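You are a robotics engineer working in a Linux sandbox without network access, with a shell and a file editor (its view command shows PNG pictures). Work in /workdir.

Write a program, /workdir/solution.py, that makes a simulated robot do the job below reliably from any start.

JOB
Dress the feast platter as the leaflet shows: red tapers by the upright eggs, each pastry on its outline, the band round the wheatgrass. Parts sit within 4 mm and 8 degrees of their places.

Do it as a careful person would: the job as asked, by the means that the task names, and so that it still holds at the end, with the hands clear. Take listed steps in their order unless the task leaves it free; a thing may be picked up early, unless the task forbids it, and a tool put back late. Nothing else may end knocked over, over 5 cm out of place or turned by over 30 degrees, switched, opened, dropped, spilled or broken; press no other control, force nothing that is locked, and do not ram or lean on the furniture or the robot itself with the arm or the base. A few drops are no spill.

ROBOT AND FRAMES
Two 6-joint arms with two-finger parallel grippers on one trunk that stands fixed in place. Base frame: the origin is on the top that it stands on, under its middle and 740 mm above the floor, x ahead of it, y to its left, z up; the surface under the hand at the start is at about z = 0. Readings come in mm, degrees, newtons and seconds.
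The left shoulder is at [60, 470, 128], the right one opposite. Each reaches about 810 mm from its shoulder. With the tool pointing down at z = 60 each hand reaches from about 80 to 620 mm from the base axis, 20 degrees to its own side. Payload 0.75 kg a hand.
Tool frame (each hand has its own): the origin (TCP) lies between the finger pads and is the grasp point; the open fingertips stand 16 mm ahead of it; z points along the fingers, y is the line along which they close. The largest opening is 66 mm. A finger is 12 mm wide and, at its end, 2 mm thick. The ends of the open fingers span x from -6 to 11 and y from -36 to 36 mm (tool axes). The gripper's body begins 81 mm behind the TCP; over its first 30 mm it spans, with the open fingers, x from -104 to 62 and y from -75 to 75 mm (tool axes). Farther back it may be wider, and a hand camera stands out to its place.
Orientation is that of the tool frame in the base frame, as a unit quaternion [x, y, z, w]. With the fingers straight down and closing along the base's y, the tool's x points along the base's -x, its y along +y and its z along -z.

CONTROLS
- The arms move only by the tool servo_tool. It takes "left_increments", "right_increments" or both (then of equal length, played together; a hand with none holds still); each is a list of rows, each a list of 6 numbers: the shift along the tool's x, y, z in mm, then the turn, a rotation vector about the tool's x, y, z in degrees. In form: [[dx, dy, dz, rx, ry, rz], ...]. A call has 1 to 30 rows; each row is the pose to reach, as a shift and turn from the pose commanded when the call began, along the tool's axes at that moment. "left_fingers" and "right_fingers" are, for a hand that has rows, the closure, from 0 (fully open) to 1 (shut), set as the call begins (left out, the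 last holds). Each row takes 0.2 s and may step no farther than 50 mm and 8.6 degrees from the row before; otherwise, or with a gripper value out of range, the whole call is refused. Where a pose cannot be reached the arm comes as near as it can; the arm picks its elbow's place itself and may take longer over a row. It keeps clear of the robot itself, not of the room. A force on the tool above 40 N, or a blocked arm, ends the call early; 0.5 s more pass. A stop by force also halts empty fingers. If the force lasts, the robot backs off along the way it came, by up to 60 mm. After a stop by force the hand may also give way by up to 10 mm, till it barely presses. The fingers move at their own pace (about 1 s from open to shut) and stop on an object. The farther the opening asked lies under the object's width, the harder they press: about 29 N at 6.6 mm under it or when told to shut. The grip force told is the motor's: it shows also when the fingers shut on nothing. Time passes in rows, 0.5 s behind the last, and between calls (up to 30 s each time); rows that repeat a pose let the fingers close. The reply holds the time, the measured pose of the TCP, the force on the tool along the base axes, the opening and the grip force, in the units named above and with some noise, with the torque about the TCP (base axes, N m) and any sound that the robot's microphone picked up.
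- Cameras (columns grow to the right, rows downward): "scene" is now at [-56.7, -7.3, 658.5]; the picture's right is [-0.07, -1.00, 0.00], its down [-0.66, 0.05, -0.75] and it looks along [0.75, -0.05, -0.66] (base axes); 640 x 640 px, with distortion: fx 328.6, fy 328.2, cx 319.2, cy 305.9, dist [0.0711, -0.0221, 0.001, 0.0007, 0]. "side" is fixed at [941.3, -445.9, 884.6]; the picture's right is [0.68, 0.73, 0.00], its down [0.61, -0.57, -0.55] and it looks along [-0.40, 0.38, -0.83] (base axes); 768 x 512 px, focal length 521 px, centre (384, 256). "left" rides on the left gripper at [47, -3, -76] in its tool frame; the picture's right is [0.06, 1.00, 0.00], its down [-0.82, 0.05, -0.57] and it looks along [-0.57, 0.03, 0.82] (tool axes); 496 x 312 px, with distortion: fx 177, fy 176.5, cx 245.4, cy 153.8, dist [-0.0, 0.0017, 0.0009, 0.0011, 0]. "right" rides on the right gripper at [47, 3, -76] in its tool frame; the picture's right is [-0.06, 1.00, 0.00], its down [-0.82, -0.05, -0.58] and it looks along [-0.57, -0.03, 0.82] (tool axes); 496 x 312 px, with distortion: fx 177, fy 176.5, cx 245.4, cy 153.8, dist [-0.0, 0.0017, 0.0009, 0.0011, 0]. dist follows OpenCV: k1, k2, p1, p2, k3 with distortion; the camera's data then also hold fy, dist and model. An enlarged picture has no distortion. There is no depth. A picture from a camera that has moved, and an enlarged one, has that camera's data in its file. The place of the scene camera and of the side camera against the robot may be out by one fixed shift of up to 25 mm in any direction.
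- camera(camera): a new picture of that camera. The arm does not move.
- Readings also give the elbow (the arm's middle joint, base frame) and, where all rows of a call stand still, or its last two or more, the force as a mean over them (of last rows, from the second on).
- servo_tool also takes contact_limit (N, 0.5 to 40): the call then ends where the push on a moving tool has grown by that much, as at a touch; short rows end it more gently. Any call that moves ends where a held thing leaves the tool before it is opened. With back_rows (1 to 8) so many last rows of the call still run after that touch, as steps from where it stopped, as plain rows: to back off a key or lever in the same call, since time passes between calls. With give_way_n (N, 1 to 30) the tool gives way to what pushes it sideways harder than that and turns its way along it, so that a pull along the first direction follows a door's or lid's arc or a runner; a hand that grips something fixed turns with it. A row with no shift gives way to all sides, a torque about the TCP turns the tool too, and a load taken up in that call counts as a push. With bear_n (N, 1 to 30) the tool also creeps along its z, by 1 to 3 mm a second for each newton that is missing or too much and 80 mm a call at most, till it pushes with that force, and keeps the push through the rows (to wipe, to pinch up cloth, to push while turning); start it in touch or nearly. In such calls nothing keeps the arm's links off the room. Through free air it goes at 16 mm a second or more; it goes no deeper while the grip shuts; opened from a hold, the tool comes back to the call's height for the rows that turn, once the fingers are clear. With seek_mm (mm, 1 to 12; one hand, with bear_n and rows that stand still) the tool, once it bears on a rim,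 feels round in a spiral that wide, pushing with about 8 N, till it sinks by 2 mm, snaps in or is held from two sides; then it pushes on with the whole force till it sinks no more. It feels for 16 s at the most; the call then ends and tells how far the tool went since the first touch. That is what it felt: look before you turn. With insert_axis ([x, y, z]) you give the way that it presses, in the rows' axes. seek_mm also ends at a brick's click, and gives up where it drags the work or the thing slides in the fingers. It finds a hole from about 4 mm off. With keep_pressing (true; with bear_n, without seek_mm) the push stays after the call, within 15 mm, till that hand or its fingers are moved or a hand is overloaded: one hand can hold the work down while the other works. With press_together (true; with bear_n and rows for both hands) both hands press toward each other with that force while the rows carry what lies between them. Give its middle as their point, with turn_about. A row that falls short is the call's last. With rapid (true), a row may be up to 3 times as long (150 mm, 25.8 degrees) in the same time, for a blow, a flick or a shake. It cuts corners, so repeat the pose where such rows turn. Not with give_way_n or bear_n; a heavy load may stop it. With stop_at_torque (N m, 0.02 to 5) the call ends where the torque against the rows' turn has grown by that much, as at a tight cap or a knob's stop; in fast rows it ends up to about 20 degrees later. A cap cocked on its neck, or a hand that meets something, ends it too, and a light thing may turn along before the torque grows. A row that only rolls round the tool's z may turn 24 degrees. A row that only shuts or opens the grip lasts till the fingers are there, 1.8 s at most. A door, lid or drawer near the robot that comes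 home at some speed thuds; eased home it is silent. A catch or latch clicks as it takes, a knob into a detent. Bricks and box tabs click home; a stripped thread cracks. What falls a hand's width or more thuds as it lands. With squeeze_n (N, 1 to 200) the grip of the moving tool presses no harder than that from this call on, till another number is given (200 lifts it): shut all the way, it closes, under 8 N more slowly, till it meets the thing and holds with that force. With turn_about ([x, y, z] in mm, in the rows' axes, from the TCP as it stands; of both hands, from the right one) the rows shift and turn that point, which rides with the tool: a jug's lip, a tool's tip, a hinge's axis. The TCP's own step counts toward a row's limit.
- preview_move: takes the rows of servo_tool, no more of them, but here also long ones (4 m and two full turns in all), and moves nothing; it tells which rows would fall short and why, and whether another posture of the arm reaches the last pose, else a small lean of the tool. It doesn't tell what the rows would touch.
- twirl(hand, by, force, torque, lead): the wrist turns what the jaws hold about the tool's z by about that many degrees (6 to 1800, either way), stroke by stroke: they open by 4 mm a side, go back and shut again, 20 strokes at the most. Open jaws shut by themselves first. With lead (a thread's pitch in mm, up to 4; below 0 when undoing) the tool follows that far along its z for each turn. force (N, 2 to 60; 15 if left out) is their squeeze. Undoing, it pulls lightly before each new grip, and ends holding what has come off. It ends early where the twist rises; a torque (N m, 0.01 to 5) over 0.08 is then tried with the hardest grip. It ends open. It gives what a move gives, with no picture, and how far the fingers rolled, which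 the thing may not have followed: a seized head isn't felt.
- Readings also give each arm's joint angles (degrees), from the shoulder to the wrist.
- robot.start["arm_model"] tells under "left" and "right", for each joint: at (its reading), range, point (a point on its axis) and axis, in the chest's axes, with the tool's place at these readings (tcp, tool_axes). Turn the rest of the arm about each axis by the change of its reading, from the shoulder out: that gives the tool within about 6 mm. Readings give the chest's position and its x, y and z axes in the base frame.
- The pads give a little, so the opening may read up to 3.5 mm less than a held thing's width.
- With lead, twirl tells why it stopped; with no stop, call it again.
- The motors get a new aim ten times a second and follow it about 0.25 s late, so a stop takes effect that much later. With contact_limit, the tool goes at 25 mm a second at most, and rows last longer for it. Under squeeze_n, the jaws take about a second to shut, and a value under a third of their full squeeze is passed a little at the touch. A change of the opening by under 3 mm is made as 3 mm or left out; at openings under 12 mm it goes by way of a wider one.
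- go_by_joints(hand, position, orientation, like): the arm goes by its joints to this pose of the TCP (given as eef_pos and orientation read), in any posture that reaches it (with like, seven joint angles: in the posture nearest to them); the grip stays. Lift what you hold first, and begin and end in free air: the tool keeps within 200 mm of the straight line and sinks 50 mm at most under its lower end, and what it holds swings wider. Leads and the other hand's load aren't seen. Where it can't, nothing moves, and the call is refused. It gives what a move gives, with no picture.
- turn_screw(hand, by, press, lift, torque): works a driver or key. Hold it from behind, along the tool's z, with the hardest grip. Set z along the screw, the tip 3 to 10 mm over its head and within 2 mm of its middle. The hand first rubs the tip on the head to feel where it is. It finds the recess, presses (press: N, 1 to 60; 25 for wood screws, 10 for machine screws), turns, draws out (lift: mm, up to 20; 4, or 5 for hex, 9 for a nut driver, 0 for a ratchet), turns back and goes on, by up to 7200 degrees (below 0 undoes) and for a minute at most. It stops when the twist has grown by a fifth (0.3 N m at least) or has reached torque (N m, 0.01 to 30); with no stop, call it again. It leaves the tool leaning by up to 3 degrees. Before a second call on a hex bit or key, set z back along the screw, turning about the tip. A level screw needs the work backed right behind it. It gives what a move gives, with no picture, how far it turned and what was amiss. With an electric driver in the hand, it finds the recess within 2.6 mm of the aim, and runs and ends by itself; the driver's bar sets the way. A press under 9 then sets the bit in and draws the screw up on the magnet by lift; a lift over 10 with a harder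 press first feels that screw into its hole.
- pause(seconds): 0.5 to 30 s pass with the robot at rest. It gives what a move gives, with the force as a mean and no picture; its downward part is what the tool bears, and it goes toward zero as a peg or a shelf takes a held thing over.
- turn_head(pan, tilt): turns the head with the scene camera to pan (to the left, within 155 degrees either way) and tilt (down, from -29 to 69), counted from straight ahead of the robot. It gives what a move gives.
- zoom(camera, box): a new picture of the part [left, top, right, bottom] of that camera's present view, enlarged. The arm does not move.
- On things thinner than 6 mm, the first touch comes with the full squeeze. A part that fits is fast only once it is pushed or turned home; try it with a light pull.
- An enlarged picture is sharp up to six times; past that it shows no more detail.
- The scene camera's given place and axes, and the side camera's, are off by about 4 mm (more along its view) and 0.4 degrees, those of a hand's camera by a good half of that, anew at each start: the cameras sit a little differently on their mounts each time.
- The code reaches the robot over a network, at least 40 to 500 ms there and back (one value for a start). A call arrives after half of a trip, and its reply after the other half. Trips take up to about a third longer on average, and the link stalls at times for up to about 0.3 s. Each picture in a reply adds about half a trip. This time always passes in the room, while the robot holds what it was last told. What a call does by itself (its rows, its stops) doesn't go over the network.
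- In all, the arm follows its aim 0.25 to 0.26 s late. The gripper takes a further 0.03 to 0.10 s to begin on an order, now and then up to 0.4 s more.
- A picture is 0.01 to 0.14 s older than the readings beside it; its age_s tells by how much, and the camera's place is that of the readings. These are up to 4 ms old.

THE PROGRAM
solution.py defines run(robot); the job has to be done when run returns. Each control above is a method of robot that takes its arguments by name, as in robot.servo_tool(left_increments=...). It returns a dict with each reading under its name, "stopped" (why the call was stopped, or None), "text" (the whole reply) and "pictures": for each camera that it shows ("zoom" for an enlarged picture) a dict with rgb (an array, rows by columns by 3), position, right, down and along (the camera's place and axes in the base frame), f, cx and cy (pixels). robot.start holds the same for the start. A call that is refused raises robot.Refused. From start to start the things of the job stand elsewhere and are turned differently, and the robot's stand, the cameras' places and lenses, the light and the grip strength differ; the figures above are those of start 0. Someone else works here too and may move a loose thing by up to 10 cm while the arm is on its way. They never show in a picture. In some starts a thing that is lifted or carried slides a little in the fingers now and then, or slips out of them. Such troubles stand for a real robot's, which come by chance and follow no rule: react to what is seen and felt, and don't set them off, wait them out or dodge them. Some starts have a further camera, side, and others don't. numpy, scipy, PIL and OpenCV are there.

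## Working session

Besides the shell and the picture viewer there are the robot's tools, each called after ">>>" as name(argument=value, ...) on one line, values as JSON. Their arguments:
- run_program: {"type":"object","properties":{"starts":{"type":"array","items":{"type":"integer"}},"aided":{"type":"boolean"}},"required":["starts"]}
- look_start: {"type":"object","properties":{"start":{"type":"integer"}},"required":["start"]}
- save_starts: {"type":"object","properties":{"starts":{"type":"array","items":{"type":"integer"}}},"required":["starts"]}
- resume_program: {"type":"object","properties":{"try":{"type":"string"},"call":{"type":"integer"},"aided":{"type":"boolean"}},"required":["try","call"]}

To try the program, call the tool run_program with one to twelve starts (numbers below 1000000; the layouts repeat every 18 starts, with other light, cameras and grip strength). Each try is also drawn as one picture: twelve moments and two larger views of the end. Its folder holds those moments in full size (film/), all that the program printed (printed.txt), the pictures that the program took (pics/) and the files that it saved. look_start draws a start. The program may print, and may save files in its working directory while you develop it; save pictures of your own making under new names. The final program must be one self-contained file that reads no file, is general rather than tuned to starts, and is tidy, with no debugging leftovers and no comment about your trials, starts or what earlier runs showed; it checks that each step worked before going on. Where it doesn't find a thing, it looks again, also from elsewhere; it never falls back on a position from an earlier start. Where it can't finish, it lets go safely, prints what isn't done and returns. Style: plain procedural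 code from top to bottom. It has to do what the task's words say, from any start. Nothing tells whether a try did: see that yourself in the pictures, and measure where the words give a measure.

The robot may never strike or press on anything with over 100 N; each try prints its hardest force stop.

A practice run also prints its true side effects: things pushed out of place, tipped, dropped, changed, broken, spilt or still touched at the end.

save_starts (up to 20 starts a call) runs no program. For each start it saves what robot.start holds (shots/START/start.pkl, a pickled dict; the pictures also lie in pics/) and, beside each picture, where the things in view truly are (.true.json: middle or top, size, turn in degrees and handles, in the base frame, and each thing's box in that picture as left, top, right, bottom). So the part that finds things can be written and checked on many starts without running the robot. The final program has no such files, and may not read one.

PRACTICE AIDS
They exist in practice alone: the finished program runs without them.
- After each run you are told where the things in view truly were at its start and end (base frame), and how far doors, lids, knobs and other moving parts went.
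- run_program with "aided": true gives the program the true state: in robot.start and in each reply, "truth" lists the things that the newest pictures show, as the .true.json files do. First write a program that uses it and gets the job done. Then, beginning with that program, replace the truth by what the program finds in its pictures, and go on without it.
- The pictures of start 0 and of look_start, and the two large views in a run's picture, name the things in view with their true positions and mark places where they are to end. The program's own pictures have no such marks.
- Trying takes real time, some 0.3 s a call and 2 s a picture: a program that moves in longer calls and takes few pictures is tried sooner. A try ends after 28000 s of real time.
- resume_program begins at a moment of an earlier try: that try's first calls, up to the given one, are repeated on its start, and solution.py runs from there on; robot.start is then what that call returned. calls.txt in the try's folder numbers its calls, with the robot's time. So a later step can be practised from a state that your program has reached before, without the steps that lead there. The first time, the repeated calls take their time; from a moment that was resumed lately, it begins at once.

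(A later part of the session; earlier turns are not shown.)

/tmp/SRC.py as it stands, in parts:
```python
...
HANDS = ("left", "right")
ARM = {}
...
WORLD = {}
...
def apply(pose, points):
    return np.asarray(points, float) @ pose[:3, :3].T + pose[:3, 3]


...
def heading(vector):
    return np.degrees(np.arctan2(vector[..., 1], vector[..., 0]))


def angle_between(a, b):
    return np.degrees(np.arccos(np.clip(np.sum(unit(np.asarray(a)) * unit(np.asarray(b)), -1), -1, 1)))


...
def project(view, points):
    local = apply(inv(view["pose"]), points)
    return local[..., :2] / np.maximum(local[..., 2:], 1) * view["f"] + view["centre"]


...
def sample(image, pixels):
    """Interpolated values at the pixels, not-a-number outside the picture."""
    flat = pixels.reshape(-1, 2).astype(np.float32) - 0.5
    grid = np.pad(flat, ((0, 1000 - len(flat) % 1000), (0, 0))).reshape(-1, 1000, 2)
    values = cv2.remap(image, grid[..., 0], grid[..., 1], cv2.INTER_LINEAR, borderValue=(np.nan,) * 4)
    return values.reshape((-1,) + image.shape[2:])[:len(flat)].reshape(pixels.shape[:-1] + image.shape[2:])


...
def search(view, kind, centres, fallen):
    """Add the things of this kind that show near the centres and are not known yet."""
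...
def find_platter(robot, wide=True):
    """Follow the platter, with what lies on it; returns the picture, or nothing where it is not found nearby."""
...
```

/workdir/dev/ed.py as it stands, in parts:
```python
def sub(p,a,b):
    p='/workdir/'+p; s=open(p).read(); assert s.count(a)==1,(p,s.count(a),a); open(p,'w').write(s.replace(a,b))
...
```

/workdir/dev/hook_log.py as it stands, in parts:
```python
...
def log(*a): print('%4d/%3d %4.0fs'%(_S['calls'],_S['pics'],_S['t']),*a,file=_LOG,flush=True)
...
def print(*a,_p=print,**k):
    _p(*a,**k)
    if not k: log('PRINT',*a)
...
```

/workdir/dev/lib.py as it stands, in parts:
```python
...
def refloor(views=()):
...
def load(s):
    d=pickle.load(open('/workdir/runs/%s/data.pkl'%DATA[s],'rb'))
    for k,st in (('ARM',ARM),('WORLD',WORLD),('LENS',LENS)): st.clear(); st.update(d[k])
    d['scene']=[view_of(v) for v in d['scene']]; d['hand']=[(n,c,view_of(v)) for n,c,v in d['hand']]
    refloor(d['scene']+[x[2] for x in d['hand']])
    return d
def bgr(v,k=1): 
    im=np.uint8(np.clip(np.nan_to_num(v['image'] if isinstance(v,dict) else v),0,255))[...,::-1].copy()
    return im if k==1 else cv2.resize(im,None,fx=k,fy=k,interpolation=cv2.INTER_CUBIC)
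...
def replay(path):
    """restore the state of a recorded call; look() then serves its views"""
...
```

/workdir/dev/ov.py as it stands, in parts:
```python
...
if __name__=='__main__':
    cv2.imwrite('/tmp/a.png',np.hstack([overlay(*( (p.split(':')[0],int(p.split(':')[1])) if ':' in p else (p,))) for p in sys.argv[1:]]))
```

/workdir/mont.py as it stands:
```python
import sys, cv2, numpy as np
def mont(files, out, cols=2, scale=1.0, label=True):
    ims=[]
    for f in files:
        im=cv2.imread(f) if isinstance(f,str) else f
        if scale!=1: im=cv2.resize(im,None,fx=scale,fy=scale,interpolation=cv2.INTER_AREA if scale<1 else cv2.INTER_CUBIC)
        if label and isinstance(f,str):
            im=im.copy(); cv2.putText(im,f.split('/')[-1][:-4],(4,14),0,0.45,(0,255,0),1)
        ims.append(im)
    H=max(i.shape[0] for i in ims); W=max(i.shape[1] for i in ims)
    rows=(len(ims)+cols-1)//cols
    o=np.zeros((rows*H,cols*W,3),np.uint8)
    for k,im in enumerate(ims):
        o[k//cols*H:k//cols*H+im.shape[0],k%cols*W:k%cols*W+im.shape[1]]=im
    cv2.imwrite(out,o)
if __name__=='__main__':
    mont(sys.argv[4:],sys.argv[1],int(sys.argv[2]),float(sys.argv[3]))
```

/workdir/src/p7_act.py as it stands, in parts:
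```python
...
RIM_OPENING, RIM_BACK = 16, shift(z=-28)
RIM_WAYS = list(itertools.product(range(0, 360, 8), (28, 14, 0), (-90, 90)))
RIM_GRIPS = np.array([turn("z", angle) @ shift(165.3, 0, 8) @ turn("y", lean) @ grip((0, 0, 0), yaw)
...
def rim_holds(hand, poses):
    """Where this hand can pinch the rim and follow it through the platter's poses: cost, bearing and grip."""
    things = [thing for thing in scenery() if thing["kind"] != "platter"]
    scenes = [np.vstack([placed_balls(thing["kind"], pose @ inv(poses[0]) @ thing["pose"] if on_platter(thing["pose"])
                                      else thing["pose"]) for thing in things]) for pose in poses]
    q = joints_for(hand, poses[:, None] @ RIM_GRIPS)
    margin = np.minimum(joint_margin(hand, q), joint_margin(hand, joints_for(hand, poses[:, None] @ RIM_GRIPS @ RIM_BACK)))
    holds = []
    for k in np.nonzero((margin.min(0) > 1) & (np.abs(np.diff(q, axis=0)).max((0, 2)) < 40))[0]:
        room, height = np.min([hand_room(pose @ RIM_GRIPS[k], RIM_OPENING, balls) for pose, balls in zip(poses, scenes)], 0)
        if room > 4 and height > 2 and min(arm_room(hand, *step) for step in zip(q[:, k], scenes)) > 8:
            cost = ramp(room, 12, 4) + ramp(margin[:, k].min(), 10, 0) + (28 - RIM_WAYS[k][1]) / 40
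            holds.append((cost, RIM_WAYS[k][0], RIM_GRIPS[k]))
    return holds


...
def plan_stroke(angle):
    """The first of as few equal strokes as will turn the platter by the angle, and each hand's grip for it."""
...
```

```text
truly, at the end (base frame, mm): copper feast platter middle [522.0, -41.0, 13.0], turned 88.0 degrees; wheatgrass pot middle [678.0, -274.0, 49.0], turned -79.0 degrees; red band middle [515.0, -264.0, 19.0], turned -161.0 degrees; red taper middle [385.0, -435.0, 55.0], turned 90.0 degrees; red taper middle [385.0, -285.0, 55.0], turned 90.0 degrees; red taper middle [438.0, -360.0, 55.0], turned 90.0 degrees; yellow taper middle [385.0, -360.0, 55.0], turned 90.0 degrees; yellow taper middle [438.0, -435.0, 55.0], turned 90.0 degrees; yellow taper middle [438.0, -285.0, 55.0], turned 90.0 degrees; feast egg middle [600.0, -438.0, 39.0], turned 90.0 degrees; feast egg middle [600.0, -360.0, 39.0], turned 90.0 degrees; feast egg middle [600.0, -282.0, 39.0], turned 90.0 degrees; saffron pakhlava middle [414.0, -98.0, 19.0], turned 27.0 degrees; saffron pakhlava middle [418.0, 25.0, 19.0], turned 148.0 degrees; saffron pakhlava middle [516.0, -163.0, 19.0], turned -93.0 degrees; saffron pakhlava middle [528.0, 82.0, 19.0], turned 88.0 degrees
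Trouble: the pakhlava slipped out
Trouble: the pakhlava slipped out
Trouble: the pakhlava was not found
Trouble: the pakhlava was not found
Trouble: the pakhlava was not found
Trouble: the pakhlava was not found
Trouble: the pakhlava was not found
Trouble: the pakhlava was not found
Trouble: the pakhlava was not found
Trouble: the pakhlava was not found
Trouble: turning the platter was stopped: stopped in row 7 (left hand): the held thing left the tool; the commanded pose is now the measured one
Trouble: the shekerbura slipped out
Not done: one pot is not in its place; one red taper is not in its place; one red taper is not in its place; one red taper is not in its place; one yellow taper is not in its place; one yellow taper is not in its place; one yellow taper is not in its place; one band is not in its place; one egg is not in its place; one egg is not in its place; one egg is not in its place; one pakhlava is not in its place.

start 17: the program ran to its end; ended at 2534 s after 1447 calls; force stops 0; side effects: none; picture: runs/021_start17/film.png
truly, at the start (base frame, mm): copper feast platter middle [525.0, -43.0, 13.0], turned 93.0 degrees; wheatgrass pot middle [515.0, -415.0, 59.0], turned 90.0 degrees; red band middle [515.0, -305.0, 19.0], turned 90.0 degrees; red taper middle [385.0, -435.0, 55.0], turned 90.0 degrees; red taper middle [385.0, -285.0, 55.0], turned 90.0 degrees; red taper middle [438.0, -360.0, 55.0], turned 90.0 degrees; yellow taper middle [385.0, -360.0, 55.0], turned 90.0 degrees; yellow taper middle [438.0, -435.0, 55.0], turned 90.0 degrees; yellow taper middle [438.0, -285.0, 55.0], turned 90.0 degrees; feast egg middle [697.0, -434.0, 27.0], turned 110.0 degrees; feast egg middle [680.0, -356.0, 27.0],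 turned -62.0 degrees; feast egg middle [667.0, -268.0, 27.0], turned -16.0 degrees; saffron pakhlava middle [417.0, 192.0, 24.0], turned -96.0 degrees; saffron pakhlava middle [400.0, 280.0, 24.0], turned 180.0 degrees; saffron pakhlava middle [581.0, 364.0, 24.0], turned 153.0 degrees; saffron pakhlava middle [497.0, 205.0, 24.0], turned 180.0 degrees
truly, at the end (base frame, mm): copper feast platter middle [519.0, -111.0, 13.0], turned 0.0 degrees; wheatgrass pot middle [518.0, -454.0, 59.0], turned 86.0 degrees; red band middle [525.0, -342.0, 19.0], turned 86.0 degrees; red taper middle [387.0, -463.0, 55.0], turned 85.0 degrees; red taper middle [400.0, -314.0, 55.0], turned 85.0 degrees; red taper middle [446.0, -393.0, 55.0], turned 85.0 degrees; yellow taper middle [393.0, -388.0, 55.0], turned 85.0 degrees; yellow taper middle [439.0, -468.0, 55.0], turned 85.0 degrees; yellow taper middle [452.0, -319.0, 55.0], turned 85.0 degrees; feast egg middle [697.0, -434.0, 27.0], turned 110.0 degrees; feast egg middle [680.0, -356.0, 27.0], turned -62.0 degrees; feast egg middle [671.0, -272.0, 27.0], turned -8.0 degrees; saffron pakhlava middle [406.0, 294.0, 24.0], turned -33.0 degrees; saffron pakhlava middle [495.0, 218.0, 24.0], turned -151.0 degrees; saffron pakhlava middle [406.0, 220.0, 24.0], turned -166.0 degrees; saffron pakhlava middle [451.0, -199.0, 19.0], turned -123.0 degrees
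Trouble: the pakhlava is not as it seemed
Trouble: a hand missed the platter's rim
Trouble: the pakhlava slipped out
Trouble: the pakhlava slipped out
Trouble: the pakhlava slipped out
Trouble: the pakhlava could not be lined up
Trouble: turning the platter was stopped: stopped in row 7 (left hand): the held thing left the tool; the commanded pose is now the measured one
Trouble: turning the platter was stopped: stopped in row 6 (left hand): the held thing left the tool; the commanded pose is now the measured one
Trouble: turning the platter was stopped: stopped in row 10 (left hand): the held thing left the tool; the commanded pose is now the measured one
Trouble: the shekerbura slipped out
Trouble: the shekerbura slipped out
Trouble: no way was found to move the upturned shekerbura
Trouble: turning the platter was stopped: stopped in row 8 (left hand): the held thing left the tool; the commanded pose is now the measured one
Trouble: turning the platter was stopped: stopped in row 8 (left hand): the held thing left the tool; the commanded pose is now the measured one
Trouble: turning the platter was stopped: stopped in row 6 (left hand): the held thing left the tool; the commanded pose is now the measured one
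Trouble: turning the platter was stopped: stopped in row 7 (left hand): the held thing left the tool; the commanded pose is now the measured one
Trouble: turning the platter was stopped: stopped in row 7 (left hand): the held thing left the tool; the commanded pose is now the measured one
Trouble: turning the platter was stopped: stopped in row 7 (left hand): the held thing left the tool; the commanded pose is now the measured one
Trouble: the platter's rim cannot be held
Trouble: the platter's rim cannot be held
Trouble: the platter's rim cannot be held
Not done: one pot is not in its place; one red taper is not in its place; one red taper is not in its place; one red taper is not in its place; one yellow taper is not in its place; one yellow taper is not in its place; one yellow taper is not in its place; one band is not in its place; one egg is not in its place; one egg is not in its place; one egg is not in its place; one pakhlava is not in its place; one pakhlava is not in its place; one pakhlava is not in its place; one pakhlava is not in its place; one pakhlava is not in its place; one pakhlava is not in its place; one shekerbura is not in its place; one shekerbura is not in its place; the platter is not turned back.

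start 6: the program ran to its end; ended at 1818 s after 899 calls; force stops 0; side effects: none; picture: runs/021_start6/film.png
truly, at the start (base frame, mm): copper feast platter middle [520.0, -40.0, 13.0], turned 90.0 degrees; wheatgrass pot middle [505.0, -374.0, 59.0], turned -168.0 degrees; red band middle [528.0, -272.0, 19.0], turned 20.0 degrees; red taper middle [385.0, -435.0, 55.0], turned 90.0 degrees; red taper middle [385.0, -285.0, 55.0], turned 90.0 degrees; red taper middle [438.0, -360.0, 55.0], turned 90.0 degrees; yellow taper middle [385.0, -360.0, 55.0], turned 90.0 degrees; yellow taper middle [438.0, -435.0, 55.0], turned 90.0 degrees; yellow taper middle [438.0, -285.0, 55.0], turned 90.0 degrees; feast egg middle [696.0, -427.0, 27.0], turned 162.0 degrees; feast egg middle [600.0, -360.0, 39.0], turned 90.0 degrees; feast egg middle [693.0, -326.0, 27.0], turned 56.0 degrees; saffron pakhlava middle [406.0, 174.0, 24.0], turned -29.0 degrees; saffron pakhlava middle [400.0, 280.0, 24.0], turned -180.0 degrees; saffron pakhlava middle [400.0, 355.0, 24.0], turned -180.0 degrees; saffron pakhlava middle [556.0, 178.0, 24.0], turned -150.0 degrees
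truly, at the end (base frame, mm): copper feast platter middle [521.0, -44.0, 13.0], turned 91.0 degrees; wheatgrass pot middle [505.0, -374.0, 59.0], turned -168.0 degrees; red band middle [528.0, -272.0, 19.0], turned 20.0 degrees; red taper middle [385.0, -435.0, 55.0], turned 90.0 degrees; red taper middle [385.0, -285.0, 55.0], turned 90.0 degrees; red taper middle [438.0, -360.0, 55.0], turned 90.0 degrees; yellow taper middle [385.0, -360.0, 55.0], turned 90.0 degrees; yellow taper middle [438.0, -435.0, 55.0], turned 90.0 degrees; yellow taper middle [438.0, -285.0, 55.0], turned 90.0 degrees; feast egg middle [696.0, -427.0, 27.0], turned 162.0 degrees; feast egg middle [600.0, -360.0, 39.0], turned 90.0 degrees; feast egg middle [693.0, -326.0, 27.0], turned 56.0 degrees; saffron pakhlava middle [416.0, -108.0, 19.0], turned 31.0 degrees; saffron pakhlava middle [413.0, 15.0, 19.0], turned 150.0 degrees; saffron pakhlava middle [517.0, 80.0, 19.0], turned -89.0 degrees; saffron pakhlava middle [626.0, 20.0, 19.0], turned -148.0 degrees
Trouble: the pakhlava slipped out
Trouble: the pakhlava slipped out
Trouble: the pakhlava slipped out
Trouble: the pakhlava is not as it seemed
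Trouble: turning the platter was stopped: stopped in row 5 (left hand): the held thing left the tool; the commanded pose is now the measured one
Trouble: the shekerbura slipped out
Trouble: a move was stopped: stopped in row 5 (left hand): the held thing left the tool; the commanded pose is now the measured one
Trouble: a move was stopped: stopped in row 4 (left hand): the held thing left the tool; the commanded pose is now the measured one
Not done: one pot is not in its place; one red taper is not in its place; one red taper is not in its place; one red taper is not in its place; one yellow taper is not in its place; one yellow taper is not in its place; one yellow taper is not in its place; one band is not in its place; one egg is not in its place; one egg is not in its place; one egg is not in its place.
```

```bash
cd /workdir; for s in 46; do grep -v "settle\|held  \|lower\|route" runs/021_start$s/log.txt | cut -c1-170 | sed 's/; the commanded pose is now the measured one//' | sed -n 1,90p; done
```

```text
   0/  0    0s LAYOUT 10 (0, 1, 2, 3, 4) {}
   7/  3   12s platter [512.4 -42.8] off [13.4 -7.8  0. ]
  15/ 11   12s survey missing {} | 
  36/ 21   82s calibrated left [-0.3  0.4  0.5  1.6 -1.5  1.3]
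  41/ 26   82s survey missing {} | 
  62/ 36  137s calibrated right [-0.5  0.2  0.2  1.2 -1.8 -0.9]
  65/ 39  137s survey missing {} | 
  65/ 39  137s ADVANCE ('shekerbura',) doubt 0.0
  65/ 39  137s  plan shekerbura [635.2 349.4  10.1] ('lean 5 5 open 55 49 final 1', [[0.5, 0.6], [0.0, 0.0]])
  67/ 40  145s  inspect change [-0.3  0.3  0.4  0.1  1.1  0.6] 
  67/ 40  145s  plan shekerbura [634.9 349.1  10.5] ('lean 5 5 open 55 49 final 1', [[0.1, 0.6], [0.0, 0.0]])
  76/ 40  160s   fingers {'left': (0.0, 34.5, 4.1)}
  79/ 42  162s  plan shekerbura [632.4 348.9  39.5] ('lean 4 5 open None 49 final 1', [[0.0, 0.5], [0.0, 0.0]])
  91/ 47  181s   fingers {'left': (49.0, 49.5, 0.2)}
  95/ 49  189s survey missing {} | she 0.4/0
  95/ 49  189s ADVANCE ('shekerbura',) doubt 0.0
 101/ 50  211s   fingers {'left': (0.0, 5.5, 14.5), 'right': (0.0, 5.0, 14.7)}
 103/ 50  220s   fingers {'left': (16.0, 15.5, 0.0), 'right': (16.0, 15.5, 0.1)}
 105/ 51  221s   platter moved [-1.7 -1.1  6.7]
 105/ 51  221s  stroke -70 got -61.5 centre [-0.2 -0.6] [(151, 0), (287, 0)]
 111/ 52  238s   fingers {'left': (0.0, 5.5, 14.1), 'right': (0.0, 4.5, 14.7)}
 114/ 52  248s   fingers {'left': (16.0, 15.5, 0.1), 'right': (16.0, 15.5, 0.0)}
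 116/ 53  250s   platter moved [ 0.4 -2.   4.9]
 116/ 53  250s  stroke -79 got -72.5 centre [0.  1.4] [(162, 0), (290, 0)]
 127/ 62  262s survey missing {} | she 32.3/2
 127/ 62  262s ADVANCE ('shekerbura',) doubt 0.3
 133/ 63  302s   fingers {'left': (0.0, 4.5, 15.2), 'right': (0.0, 4.5, 15.0)}
 135/ 63  310s   fingers {'left': (16.0, 15.5, 0.0), 'right': (16.0, 15.8, 0.1)}
 137/ 64  312s   platter moved [ 0.1 -2.  -3.6]
 137/ 64  312s  stroke 70 got 66.1 centre [-2.3 -0.9] [(81, 0), (217, 0)]
 144/ 69  325s survey missing {} | she 28.1/2
 144/ 69  325s ADVANCE ('shekerbura',) doubt 0.6
 144/ 69  325s  plan shekerbura [559.9  62.9   5.3] ('lean 25 25 open 55 49 final 1', [[1.3, 1.6], [0.0, 0.0]])
 146/ 70  335s  inspect change [ 0.2 -4.6 -0.7  0.   0.6  0.4] 
 146/ 70  335s  plan shekerbura [563.5  60.1   4.7] ('lean 25 25 open 55 49 final 1', [[1.0, 1.6], [0.0, 0.0]])
 152/ 70  346s   fingers {'left': (0.0, 34.5, 4.3)}
 155/ 72  348s  plan shekerbura [563.9  61.4  37.3] ('lean 25 24 open None 49 final 1', [[0.0, 1.2], [0.0, 0.0]])
 165/ 77  360s   fingers {'left': (49.0, 48.5, 0.1)}
 172/ 82  369s survey missing {} | she 3.7/1
 172/ 82  369s ADVANCE ('shekerbura',) doubt 0.9
 172/ 82  369s  plan shekerbura [587.7  49.5   5.5] ('lean 25 25 open 55 49 final 1', [[1.7, 1.6], [0.0, 0.0]])
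 174/ 83  379s  inspect change [0.4 0.8 0.3 0.2 0.  0. ] 
 183/ 91  387s survey missing {} | she 2.9/1
 183/ 91  387s ADVANCE ('shekerbura',) doubt 1.2
 183/ 91  387s  plan shekerbura [612.  278.8  10.1] ('lean 5 5 open 55 49 final 1', [[1.1, 1.1], [0.0, 0.0]])
 185/ 92  397s  inspect change [ 0.5  1.3 -0.2  0.4  0.4 -0.2] 
 185/ 92  397s  plan shekerbura [612.8 279.9   9.9] ('lean 5 5 open 55 49 final 1', [[0.8, 1.1], [0.0, 0.0]])
 190/ 92  408s   fingers {'left': (0.0, 35.0, 4.4)}
 193/ 94  410s  plan shekerbura [613.1 279.7  45.3] ('lean 5 5 open None 49 final 1', [[0.0, 1.7], [0.0, 0.0]])
 209/ 99  437s   fingers {'left': (49.0, 49.0, 0.1)}
 214/101  446s survey missing {} | she 1.0/1 she 2.9/1
 214/101  446s ADVANCE ('shekerbura',) doubt 0.0
 221/102  468s   fingers {'left': (0.0, 6.0, 14.7), 'right': (0.0, 5.5, 14.2)}
 223/102  477s   fingers {'left': (16.0, 16.5, 0.1), 'right': (16.0, 15.5, 0.1)}
 225/103  478s   platter moved [ 0.6 -4.5  5.3]
 225/103  478s  stroke -60 got -53.6 centre [-1.4  1. ] [(139, 14), (291, 0)]
 231/104  493s   fingers {'left': (0.0, 6.0, 13.2), 'right': (0.0, 5.0, 14.3)}
 233/104  502s   fingers {'left': (16.0, 16.2, 0.0), 'right': (16.0, 15.8, 0.1)}
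 235/105  503s   platter moved [ 0.7 -0.7  5.5]
 235/105  503s  stroke -66 got -59.4 centre [ 3.8 -0.7] [(142, 14), (286, 0)]
 240/106  516s   fingers {'left': (0.0, 8.0, 20.1), 'right': (0.0, 5.8, 14.5)}
 242/106  521s   fingers {'left': (16.0, 16.2, 0.1), 'right': (16.0, 15.8, 0.0)}
 244/107  523s   platter moved [0.4 1.  0.8]
 244/107  523s  stroke -7 got -5.0 centre [-0.3 -4.6] [(106, 28), (274, 14)]
 251/112  533s survey missing {} | she 5.4/5 she 7.8/4
 251/112  533s ADVANCE ('shekerbura',) doubt 0.3
 251/112  533s  plan shekerbura [580.1  48.5   5.3] ('lean 26 25 open 55 49 final 1', [[1.3, 1.4], [0.3, 0.3]])
 253/113  544s  inspect change [0.6 6.2 0.9 2.  0.  0.7] 
 253/113  544s  plan shekerbura [575.1  52.2   6.1] ('lean 24 25 open 55 49 final 1', [[0.9, 1.6], [0.0, 0.0]])
 259/113  556s   fingers {'left': (0.0, 35.0, 1.6)}
 262/115  558s  plan shekerbura [573.8  52.4  36.8] ('lean 23 25 open None 49 final 1', [[0.0, 1.2], [0.0, 0.0]])
 271/120  569s   fingers {'left': (49.0, 49.0, 0.1)}
 278/125  577s survey missing {} | she 0.6/1 she 7.8/4
 278/125  577s ADVANCE ('shekerbura',) doubt 0.6
 286/126  602s   fingers {'left': (0.0, 6.5, 24.2), 'right': (0.0, 4.5, 14.9)}
 287/126  605s STOPPED stopped in row 8 (left hand): the held thing left the tool
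 288/126  607s   fingers {'left': (16.0, 16.0, 0.0), 'right': (16.0, 16.2, 0.1)}
 292/127  611s   platter moved [3.4 4.6 3.6]
 292/127  611s  stroke -37 got -11.2 centre [ -4.9 -11.9] [(133, 28), (285, 0)]
 298/128  622s   fingers {'left': (0.0, 6.5, 23.9), 'right': (0.0, 4.5, 14.3)}
 299/128  624s STOPPED stopped in row 8 (left hand): the held thing left the tool
 300/128  627s   fingers {'left': (16.0, 15.5, 0.0), 'right': (16.0, 16.2, 0.1)}
 304/129  631s   platter moved [6.5 4.7 3.4]
 304/129  631s  stroke -25 got -10.5 centre [-2.3  8. ] [(98, 28), (242, 0)]
 313/130  649s   fingers {'left': (0.0, 7.0, 22.0), 'right': (0.0, 4.5, 14.6)}
 314/130  652s STOPPED stopped in row 9 (left hand): the held thing left the tool
 315/130  655s   fingers {'left': (16.0, 15.5, 0.1), 'right': (16.0, 15.5, 0.0)}
 319/131  659s   platter moved [-4.4  6.9  2.7]
 319/131  659s PRINT Trouble: turning the platter was stopped: stopped in row 9 (left hand): the held thing left the tool
 320/131  661s   fingers {'left': (26.0, 26.0, 0.1)}
```

```bash
cd /workdir && cat > dev/strokes.py <<'EOF'
import sys,re,glob,collections,numpy as np
S=[]
for f in sorted(sum([glob.glob('/workdir/runs/%s_start*/log.txt'%r) for r in sys.argv[1:]],[])):
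    g=None; stop=None
    for l in open(f):
        m=re.search(r"fingers \{'left': \(0.0, ([\d.]+), ([\d.]+)\), 'right': \(0.0, ([\d.]+), ([\d.]+)\)",l)
        if m: g=list(map(float,m.groups())); stop=None
        m=re.search(r'STOPPED stopped in row (\d+) \((\w+) hand\)',l)
        if m and g: stop=m.group(2)
        m=re.search(r'stroke (-?\d+) got (-?[\d.]+) centre \[ *(-?[\d.]+) +(-?[\d.]+) *\] \[\((\d+), (\d+)\), \((\d+), (\d+)\)\]',l)
        if m and g:
            a,got,cx,cy,bl,ll,br,lr=map(float,m.groups()); S.append((f.split('/')[-2],a,got,np.hypot(cx,cy),bl,ll,br,lr,g,stop)); g=None
        elif 'turning the platter was stopped' in l and g: S.append((f.split('/')[-2],0,0,0,0,-1,0,-1,g,stop)); g=None
if __name__=='__main__':
  for h,i,k in (('left',5,0),('right',7,2)):
    for lean in (0,14,28,-1):
        X=[s for s in S if s[i]==lean and (lean>=0 or s[9]==h)]
        if X: print(h,'lean',lean,'n',len(X),'lost',sum(s[9]==h for s in X),'gap %.1f force %.1f'%(np.mean([s[8][k] for s in X]),np.mean([s[8][k+1] for s in X])),'force>18:',sum(s[8][k+1]>18 for s in X),'lost of those',sum(s[8][k+1]>18 and s[9]==h for s in X),'drift %.1f'%np.mean([s[3] for s in X]))
EOF
python3 dev/strokes.py 016 017 019; echo; python3 dev/strokes.py 021
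```

```text
left lean 0 n 95 lost 0 gap 5.0 force 15.6 force>18: 6 lost of those 0 drift 3.4
left lean 14 n 129 lost 1 gap 6.2 force 18.8 force>18: 61 lost of those 0 drift 4.1
left lean 28 n 215 lost 7 gap 7.3 force 20.2 force>18: 152 lost of those 4 drift 4.4
left lean -1 n 21 lost 21 gap 7.2 force 20.0 force>18: 16 lost of those 16 drift 0.0
right lean 0 n 87 lost 0 gap 4.9 force 15.2 force>18: 2 lost of those 0 drift 3.5
right lean 14 n 90 lost 0 gap 6.2 force 18.4 force>18: 38 lost of those 0 drift 5.3
right lean 28 n 262 lost 18 gap 7.5 force 19.9 force>18: 180 lost of those 7 drift 3.9
right lean -1 n 26 lost 26 gap 7.1 force 18.5 force>18: 15 lost of those 15 drift 0.0

left lean 0 n 28 lost 0 gap 5.0 force 16.2 force>18: 3 lost of those 0 drift 4.1
left lean 14 n 91 lost 0 gap 6.1 force 19.3 force>18: 35 lost of those 0 drift 5.3
left lean 28 n 87 lost 62 gap 7.3 force 21.0 force>18: 68 lost of those 51 drift 8.3
left lean -1 n 49 lost 49 gap 7.1 force 21.4 force>18: 37 lost of those 37 drift 0.0
right lean 0 n 167 lost 0 gap 5.0 force 15.9 force>18: 2 lost of those 0 drift 6.7
right lean 14 n 24 lost 0 gap 6.3 force 21.1 force>18: 15 lost of those 0 drift 6.3
right lean 28 n 15 lost 3 gap 7.6 force 20.6 force>18: 10 lost of those 3 drift 4.0
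right lean -1 n 1 lost 1 gap 3.5 force 14.2 force>18: 0 lost of those 0 drift 0.0
```

```bash
cd /workdir && cat > /tmp/b.py <<'EOF'
import sys,re,glob,numpy as np,collections
R=collections.defaultdict(list)
for f in sorted(sum([glob.glob('/workdir/runs/%s_start*/log.txt'%r) for r in ('017','019','021')],[])):
    last=None; leans=[]; other=False
    for l in open(f):
        m=re.search(r'stroke .*\[\((\d+), (\d+)\), \((\d+), (\d+)\)\]',l)
        if m: leans+= [int(m.group(2)),int(m.group(4))]
        if 'turning the platter was' in l: leans.append(28)
        if ' plan ' in l: other=True
        if 'survey' in l:
            now=[float(x) for x in re.findall(r'(?:pak|she) ([\d.]+)/',l)]
            if last and leans and not other and len(now)==len(last):
                d=np.max(np.array(now)-last); R[max(leans)].append(d)
                if d>2.5: print(f.split('/')[-2],l[:16],leans,last,now)
            last,leans,other=now,[],False
for k,v in sorted(R.items()): print(k,len(v),np.percentile(v,[50,80,90,100]).round(1))
EOF
python3 /tmp/b.py | cut -c1-200
```

```text
021_start10  137/ 64  267s s [0, 0, 0, 0, 28, 28] [1.1] [35.9]
021_start10  302/125  592s s [14, 0, 0, 0, 28, 14] [0.8, 2.4] [7.7, 2.4]
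021_start10  654/299 1208s s [28, 0, 28, 0, 28, 0, 28, 0, 28, 0] [0.6, 2.4] [0.6, 36.2]
021_start17  170/ 82  311s s [0, 0, 0, 0] [0.4, 1.6] [22.0, 38.1]
021_start17  227/ 97  450s s [28, 0, 14, 0, 14, 0, 28, 28] [22.0, 38.1] [27.2, 39.0]
021_start17  407/170  773s s [14, 0, 0, 0, 28, 28] [2.9, 2.4] [29.5, 21.6]
021_start17  485/200  926s s [0, 0, 0, 0] [2.7, 21.6] [25.3, 29.6]
021_start17  897/387 1628s s [14, 0, 0, 0, 28, 28] [0.8, 29.6, 0.4] [26.7, 11.7, 20.3]
021_start28  123/ 62  220s s [0, 0, 0, 0] [1.1] [31.3]
021_start28  337/140  572s s [14, 0, 28, 0, 28, 0, 28, 0, 28, 14] [2.3, 0.3] [2.3, 10.8]
021_start28  438/167  727s s [28, 0, 28, 0, 28, 0, 28, 0, 28, 0, 28, 0, 28, 14] [2.3, 10.8] [14.7, 43.9]
021_start28  859/316 1367s s [28, 0, 28, 0, 28, 0, 28] [0.7, 41.1, 2.9] [8.4, 41.7, 11.4]
021_start28  910/332 1439s s [28, 0, 28, 0, 28] [8.4, 41.7, 11.4] [15.4, 41.7, 11.4]
021_start31  145/ 67  274s s [14, 0, 0, 0, 28] [2.5] [40.2]
021_start31  455/195  820s s [14, 0, 28] [2.8, 0.3] [2.7, 10.0]
021_start31  781/310 1377s s [28, 0, 28, 0, 28, 0] [5.1, 5.2] [5.5, 11.1]
021_start33  185/ 87  328s s [14, 0, 14, 0, 14, 0, 0, 0] [0.7] [30.9]
021_start33  350/153  623s s [14, 0, 14, 0, 14, 0] [0.7] [5.1]
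021_start33  409/170  743s s [14, 0, 14, 0, 28, 14, 14, 0] [5.1] [8.3]
021_start33  530/215  943s s [14, 0, 14, 0, 14, 0, 14, 0] [1.4, 1.0] [7.0, 32.5]
021_start33  633/249 1137s s [14, 0, 14, 0, 14, 0, 28, 0, 28] [0.5, 32.5] [12.0, 13.2]
021_start33  777/304 1379s s [14, 0, 14, 0, 14, 14, 14, 14, 14, 0, 28, 28] [1.7] [8.1]
021_start33  836/321 1491s s [0, 0, 14, 0, 28, 0, 14, 0] [8.1] [13.3]
021_start33  983/374 1715s s [14, 0, 14, 0, 14, 0, 28, 0, 14, 0] [2.6, 0.4] [9.4, 0.4]
021_start33 1158/435 2016s s [14, 14, 14, 0, 14, 0, 14, 0, 14, 0, 28, 14, 14, 0] [1.2, 0.4, 1.8] [14.6, 7.4, 21.8]
021_start33 1236/456 2158s s [14, 14, 28, 14, 28, 0, 28, 0, 28, 0] [14.6, 7.4, 21.8] [19.3, 15.2, 27.7]
021_start33 1341/496 2334s s [14, 0, 14, 0, 14, 0, 14, 14, 14, 14] [0.7, 18.1, 27.7] [9.0, 21.3, 50.2]
021_start33 1478/548 2610s s [28, 0, 14, 0, 14, 0, 14, 0, 28, 0, 14, 0] [1.5, 50.2, 4.1] [4.3, 37.3, 11.1]
021_start33 1536/568 2741s s [14, 0, 14, 0, 14, 0, 14, 0] [4.3, 37.3, 11.1] [5.9, 7.7, 57.9]
021_start33 1704/642 3020s s [14, 0, 14, 14, 28, 14, 14, 0] [1.5, 57.9, 2.0] [1.5, 62.2, 7.9]
021_start33 1812/691 3174s s [28, 14, 28, 0, 14, 0] [1.5, 0.7, 0.4] [13.9, 10.9, 6.2]
021_start33 1919/729 3355s s [14, 0, 14, 0, 14, 14, 14, 14, 14, 14, 14, 0] [13.9, 0.9, 6.2] [20.3, 8.4, 11.1]
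021_start33 2054/775 3597s s [14, 0, 14, 0, 28, 14, 14, 0, 14, 0] [0.7, 11.1, 15.8] [7.8, 10.8, 20.3]
021_start46  127/ 62  262s s [0, 0, 0, 0] [0.4] [32.3]
021_start46  251/112  533s s [14, 0, 14, 0, 28, 14] [1.0, 2.9] [5.4, 7.8]
021_start46  333/139  676s s [28, 0, 28, 0, 28] [0.6, 7.8] [11.3, 9.9]
021_start46  680/271 1319s s [28, 0, 28] [3.8, 15.3] [8.3, 15.3]
021_start46  786/306 1497s s [28, 0, 28, 0, 28, 0, 28] [9.5, 15.3] [11.6, 22.1]
021_start46  842/330 1596s s [28, 0] [11.6, 23.4] [11.6, 27.8]
021_start6  221/107  438s s [14, 0, 0, 0] [0.7, 0.5] [13.2, 18.7]
021_start6  251/117  530s s [14, 0, 0, 0] [13.2, 18.7] [23.5, 20.6]
0 11 [ 0.9 30.2 31.9 36.5]
14 31 [ 0.9  7.5 22.5 46.8]
28 181 [ 0.3  1.5  6.8 37.7]
```

```bash
cd /workdir && cat > dev/t_rim.py <<'EOF'
exec(open('/workdir/dev/lib.py').read())
def loadstate(f):
    d=pickle.load(open(f,'rb'))
    for k,st in (('ARM',ARM),('WORLD',WORLD)): st.clear(); st.update(d[k])
    refloor()
if __name__=='__main__':
  for run in sys.argv[1:]:
    F=sorted(glob.glob('runs/%s/state*.pkl'%run)); out=[]
    for f in (F[len(F)//4],F[len(F)//2],F[-2]):
        loadstate(f)
        for a in (-85,60):
            t0=time.time()
            try: g,G=plan_stroke(a); out.append('%.0f(%s)'%(g,','.join('%.0f'%angle_between(G[h][:3,2],[0,0,-1]) for h in HANDS)))
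            except Trouble: out.append('NONE')
    print(run,WORLD['platter'][:2,3],' '.join(out),'%.1fs'%(time.time()-t0),flush=True)
EOF
RUNS="019_start1 019_start2 019_start5 019_start9 019_start13 019_start16 017_start7 017_start11 017_start3"
python3 dev/t_rim.py $RUNS
cat > /tmp/e.py <<'EOF'
exec(open('/workdir/dev/ed.py').read())
sub('src/p7_act.py','(28, 14, 0), (-90, 90)','(0, 7, 14), (-90, 90)')
sub('src/p7_act.py','(28 - RIM_WAYS[k][1]) / 40','RIM_WAYS[k][1] / 20')
EOF
python3 /tmp/e.py; echo; python3 dev/t_rim.py $RUNS
```

```text
019_start1 [535.1 -40.4] -42(28,0) 60(28,0) -42(28,28) 60(28,14) -85(0,0) 60(28,28) 0.2s
019_start2 [531.8 -51.2] -42(0,28) 30(0,28) -42(14,14) 60(0,14) -42(28,28) 60(0,28) 0.2s
019_start5 [511.7 -23.4] -42(0,0) 60(0,0) -42(0,28) 30(0,28) -42(28,28) 60(28,14) 0.2s
019_start9 [507.3 -26.6] -42(28,28) 60(0,14) -42(14,28) 60(0,28) -42(28,28) 60(14,14) 0.2s
019_start13 [557. -35.] -85(14,0) 60(28,0) -42(28,28) 60(28,28) -42(28,28) 60(28,28) 0.2s
019_start16 [519.2 -41.6] -42(14,28) 60(0,28) -42(14,28) 60(0,14) -42(28,28) 60(0,28) 0.2s
017_start7 [470.7   9.6] -85(0,0) 60(14,14) -42(14,28) 60(0,14) -42(28,28) 60(14,28) 0.2s
017_start11 [543.   13.6] -85(0,0) 60(28,0) -42(28,28) 60(28,0) -42(28,28) 60(28,0) 0.2s
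017_start3 [546.8 -42.4] -42(0,0) 30(0,0) -42(0,28) 60(14,14) -42(28,28) 60(0,28) 0.2s

019_start1 [535.1 -40.4] -42(0,0) 60(0,0) -42(0,14) 60(0,0) -85(0,0) 60(14,0) 0.2s
019_start2 [531.8 -51.2] -42(0,0) 30(0,0) -42(0,0) 60(0,0) -42(0,0) 60(0,0) 0.3s
019_start5 [511.7 -23.4] -42(0,0) 60(0,0) -42(0,0) 30(0,0) -42(0,0) 60(14,14) 0.2s
019_start9 [507.3 -26.6] -42(0,0) 60(0,0) -42(0,0) 60(0,0) -42(0,0) 60(7,14) 0.2s
019_start13 [557. -35.] -85(7,0) 60(0,0) -85(7,7) 60(0,0) -42(14,14) 60(0,7) 0.2s
019_start16 [519.2 -41.6] -42(0,0) 60(0,0) -42(0,0) 60(0,0) -42(14,0) 60(0,0) 0.2s
017_start7 [470.7   9.6] -85(0,0) 60(0,0) -85(7,0) 60(0,0) -42(0,0) 60(0,7) 0.3s
017_start11 [543.   13.6] -85(0,0) 60(0,0) -42(0,0) 60(0,0) -42(0,0) 60(0,0) 0.2s
017_start3 [546.8 -42.4] -42(0,0) 30(0,0) -42(0,0) 60(14,0) -42(0,0) 60(0,0) 0.2s
```

```bash
cd /workdir && sed -i "s/for r in ('017','019','021')/for r in sys.argv[1:]/" /tmp/b.py && python3 /tmp/b.py 016 017 019 | cut -c1-200; cat > /tmp/a.py <<'EOF'
exec(open('/workdir/dev/lib.py').read())
ims=[]
for run,lo,hi in (('021_start46',92,140),('021_start17',135,172)):
    row=[]
    for f in sorted(glob.glob('runs/%s/rec*_find_platter.pkl'%run)):
        n=int(f.split('rec')[1][:4])
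        if lo<=n<=hi:
            r=replay(f); v=r['views'][-1]; find_platter(None); P=WORLD['platter']
            t=np.arange(-180,180,1.2); x,y=np.meshgrid(t,t); im=bgr(sample(v['image'],project(v,apply(P,np.stack([x,y,0*x+10],-1)))))
            cv2.putText(im,'%d yaw %.0f'%(n,heading(P[:3,0])),(5,20),0,.6,(255,255,255),2); row.append(im)
    print(len(row)); ims.append(np.hstack((row+[row[0]*0]*6)[:6]))
cv2.imwrite('/tmp/a.png',np.vstack(ims))
EOF
python3 /tmp/a.py
```

```text
0 6 [0.8 1.  1.  1. ]
14 24 [0.6 1.1 1.2 1.4]
28 143 [0.2 0.9 1.1 1.8]
8
5
```

View /tmp/a.png

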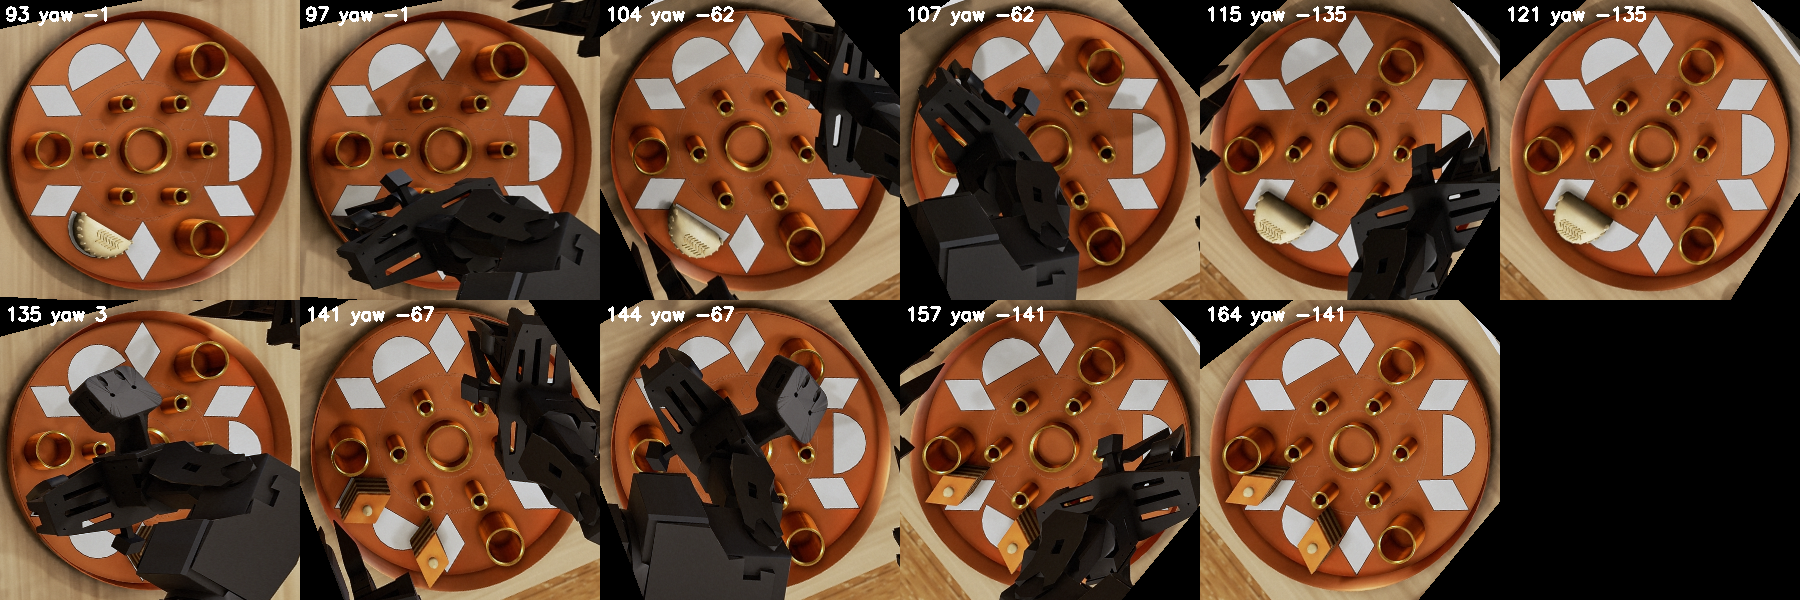

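```bash
cd /workdir && cat > /tmp/b.py <<'EOF'
import sys,re,glob,numpy as np,collections
R=collections.defaultdict(list)
for f in sorted(sum([glob.glob('/workdir/runs/%s_start*/log.txt'%r) for r in sys.argv[1:]],[])):
    load=''; stop=False
    for l in open(f):
        if 'survey' in l: s=l.split('|')[1]; load='empty' if 'pot' not in s else 'pot' if 'egg' not in s else 'eggs' if 'pak' not in s else 'full'
        if 'STOPPED' in l: stop=True
        if "(0.0, " in l and 'right' in l and 'left' in l: stop=False
        m=re.search(r'stroke (-?\d+) got (-?[\d.]+) centre \[ *(-?[\d.]+) +(-?[\d.]+) *\] \[\((\d+), (\d+)\), \((\d+), (\d+)\)\]',l)
        if m and not stop:
            a,got,cx,cy,bl,ll,br,lr=map(float,m.groups())
            if abs(a)>25 and got: R[load,tuple(sorted((int(ll),int(lr))))].append((1-got/a,np.hypot(cx,cy)))
for k,v in sorted(R.items()): v=np.array(v); print(k,len(v),'slip%% %.1f +- %.1f'%(100*v[:,0].mean(),100*v[:,0].std()),'drift %.1f'%np.median(v[:,1]))
EOF
python3 /tmp/b.py 016 017 019 021
```

```text
('eggs', (0, 0)) 6 slip% 3.5 +- 1.0 drift 3.3
('eggs', (0, 14)) 9 slip% 4.1 +- 1.1 drift 2.1
('eggs', (0, 28)) 17 slip% 3.9 +- 1.4 drift 2.6
('eggs', (14, 14)) 4 slip% 3.3 +- 0.6 drift 3.9
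('eggs', (14, 28)) 20 slip% 5.1 +- 1.6 drift 3.6
('eggs', (28, 28)) 31 slip% 4.8 +- 1.6 drift 3.4
('empty', (0, 0)) 25 slip% 8.2 +- 3.1 drift 3.4
('empty', (0, 14)) 70 slip% 12.2 +- 5.2 drift 3.5
('empty', (0, 28)) 5 slip% 9.4 +- 7.9 drift 4.9
('empty', (14, 14)) 5 slip% 16.3 +- 4.2 drift 2.7
('empty', (14, 28)) 4 slip% 3.4 +- 0.9 drift 2.4
('full', (0, 0)) 17 slip% 3.8 +- 0.9 drift 2.4
('full', (0, 14)) 30 slip% 3.7 +- 1.2 drift 3.1
('full', (0, 28)) 34 slip% 4.6 +- 1.7 drift 2.8
('full', (14, 14)) 30 slip% 4.1 +- 1.1 drift 3.8
('full', (14, 28)) 59 slip% 5.6 +- 5.5 drift 3.5
('full', (28, 28)) 106 slip% 5.0 +- 2.0 drift 2.6
('pot', (0, 0)) 13 slip% 3.4 +- 1.4 drift 2.8
('pot', (0, 14)) 10 slip% 4.0 +- 1.5 drift 3.8
('pot', (0, 28)) 16 slip% 4.9 +- 1.9 drift 3.0
('pot', (14, 14)) 2 slip% 3.4 +- 1.7 drift 1.7
('pot', (14, 28)) 2 slip% 4.5 +- 0.9 drift 7.3
('pot', (28, 28)) 10 slip% 5.1 +- 1.4 drift 3.4
```

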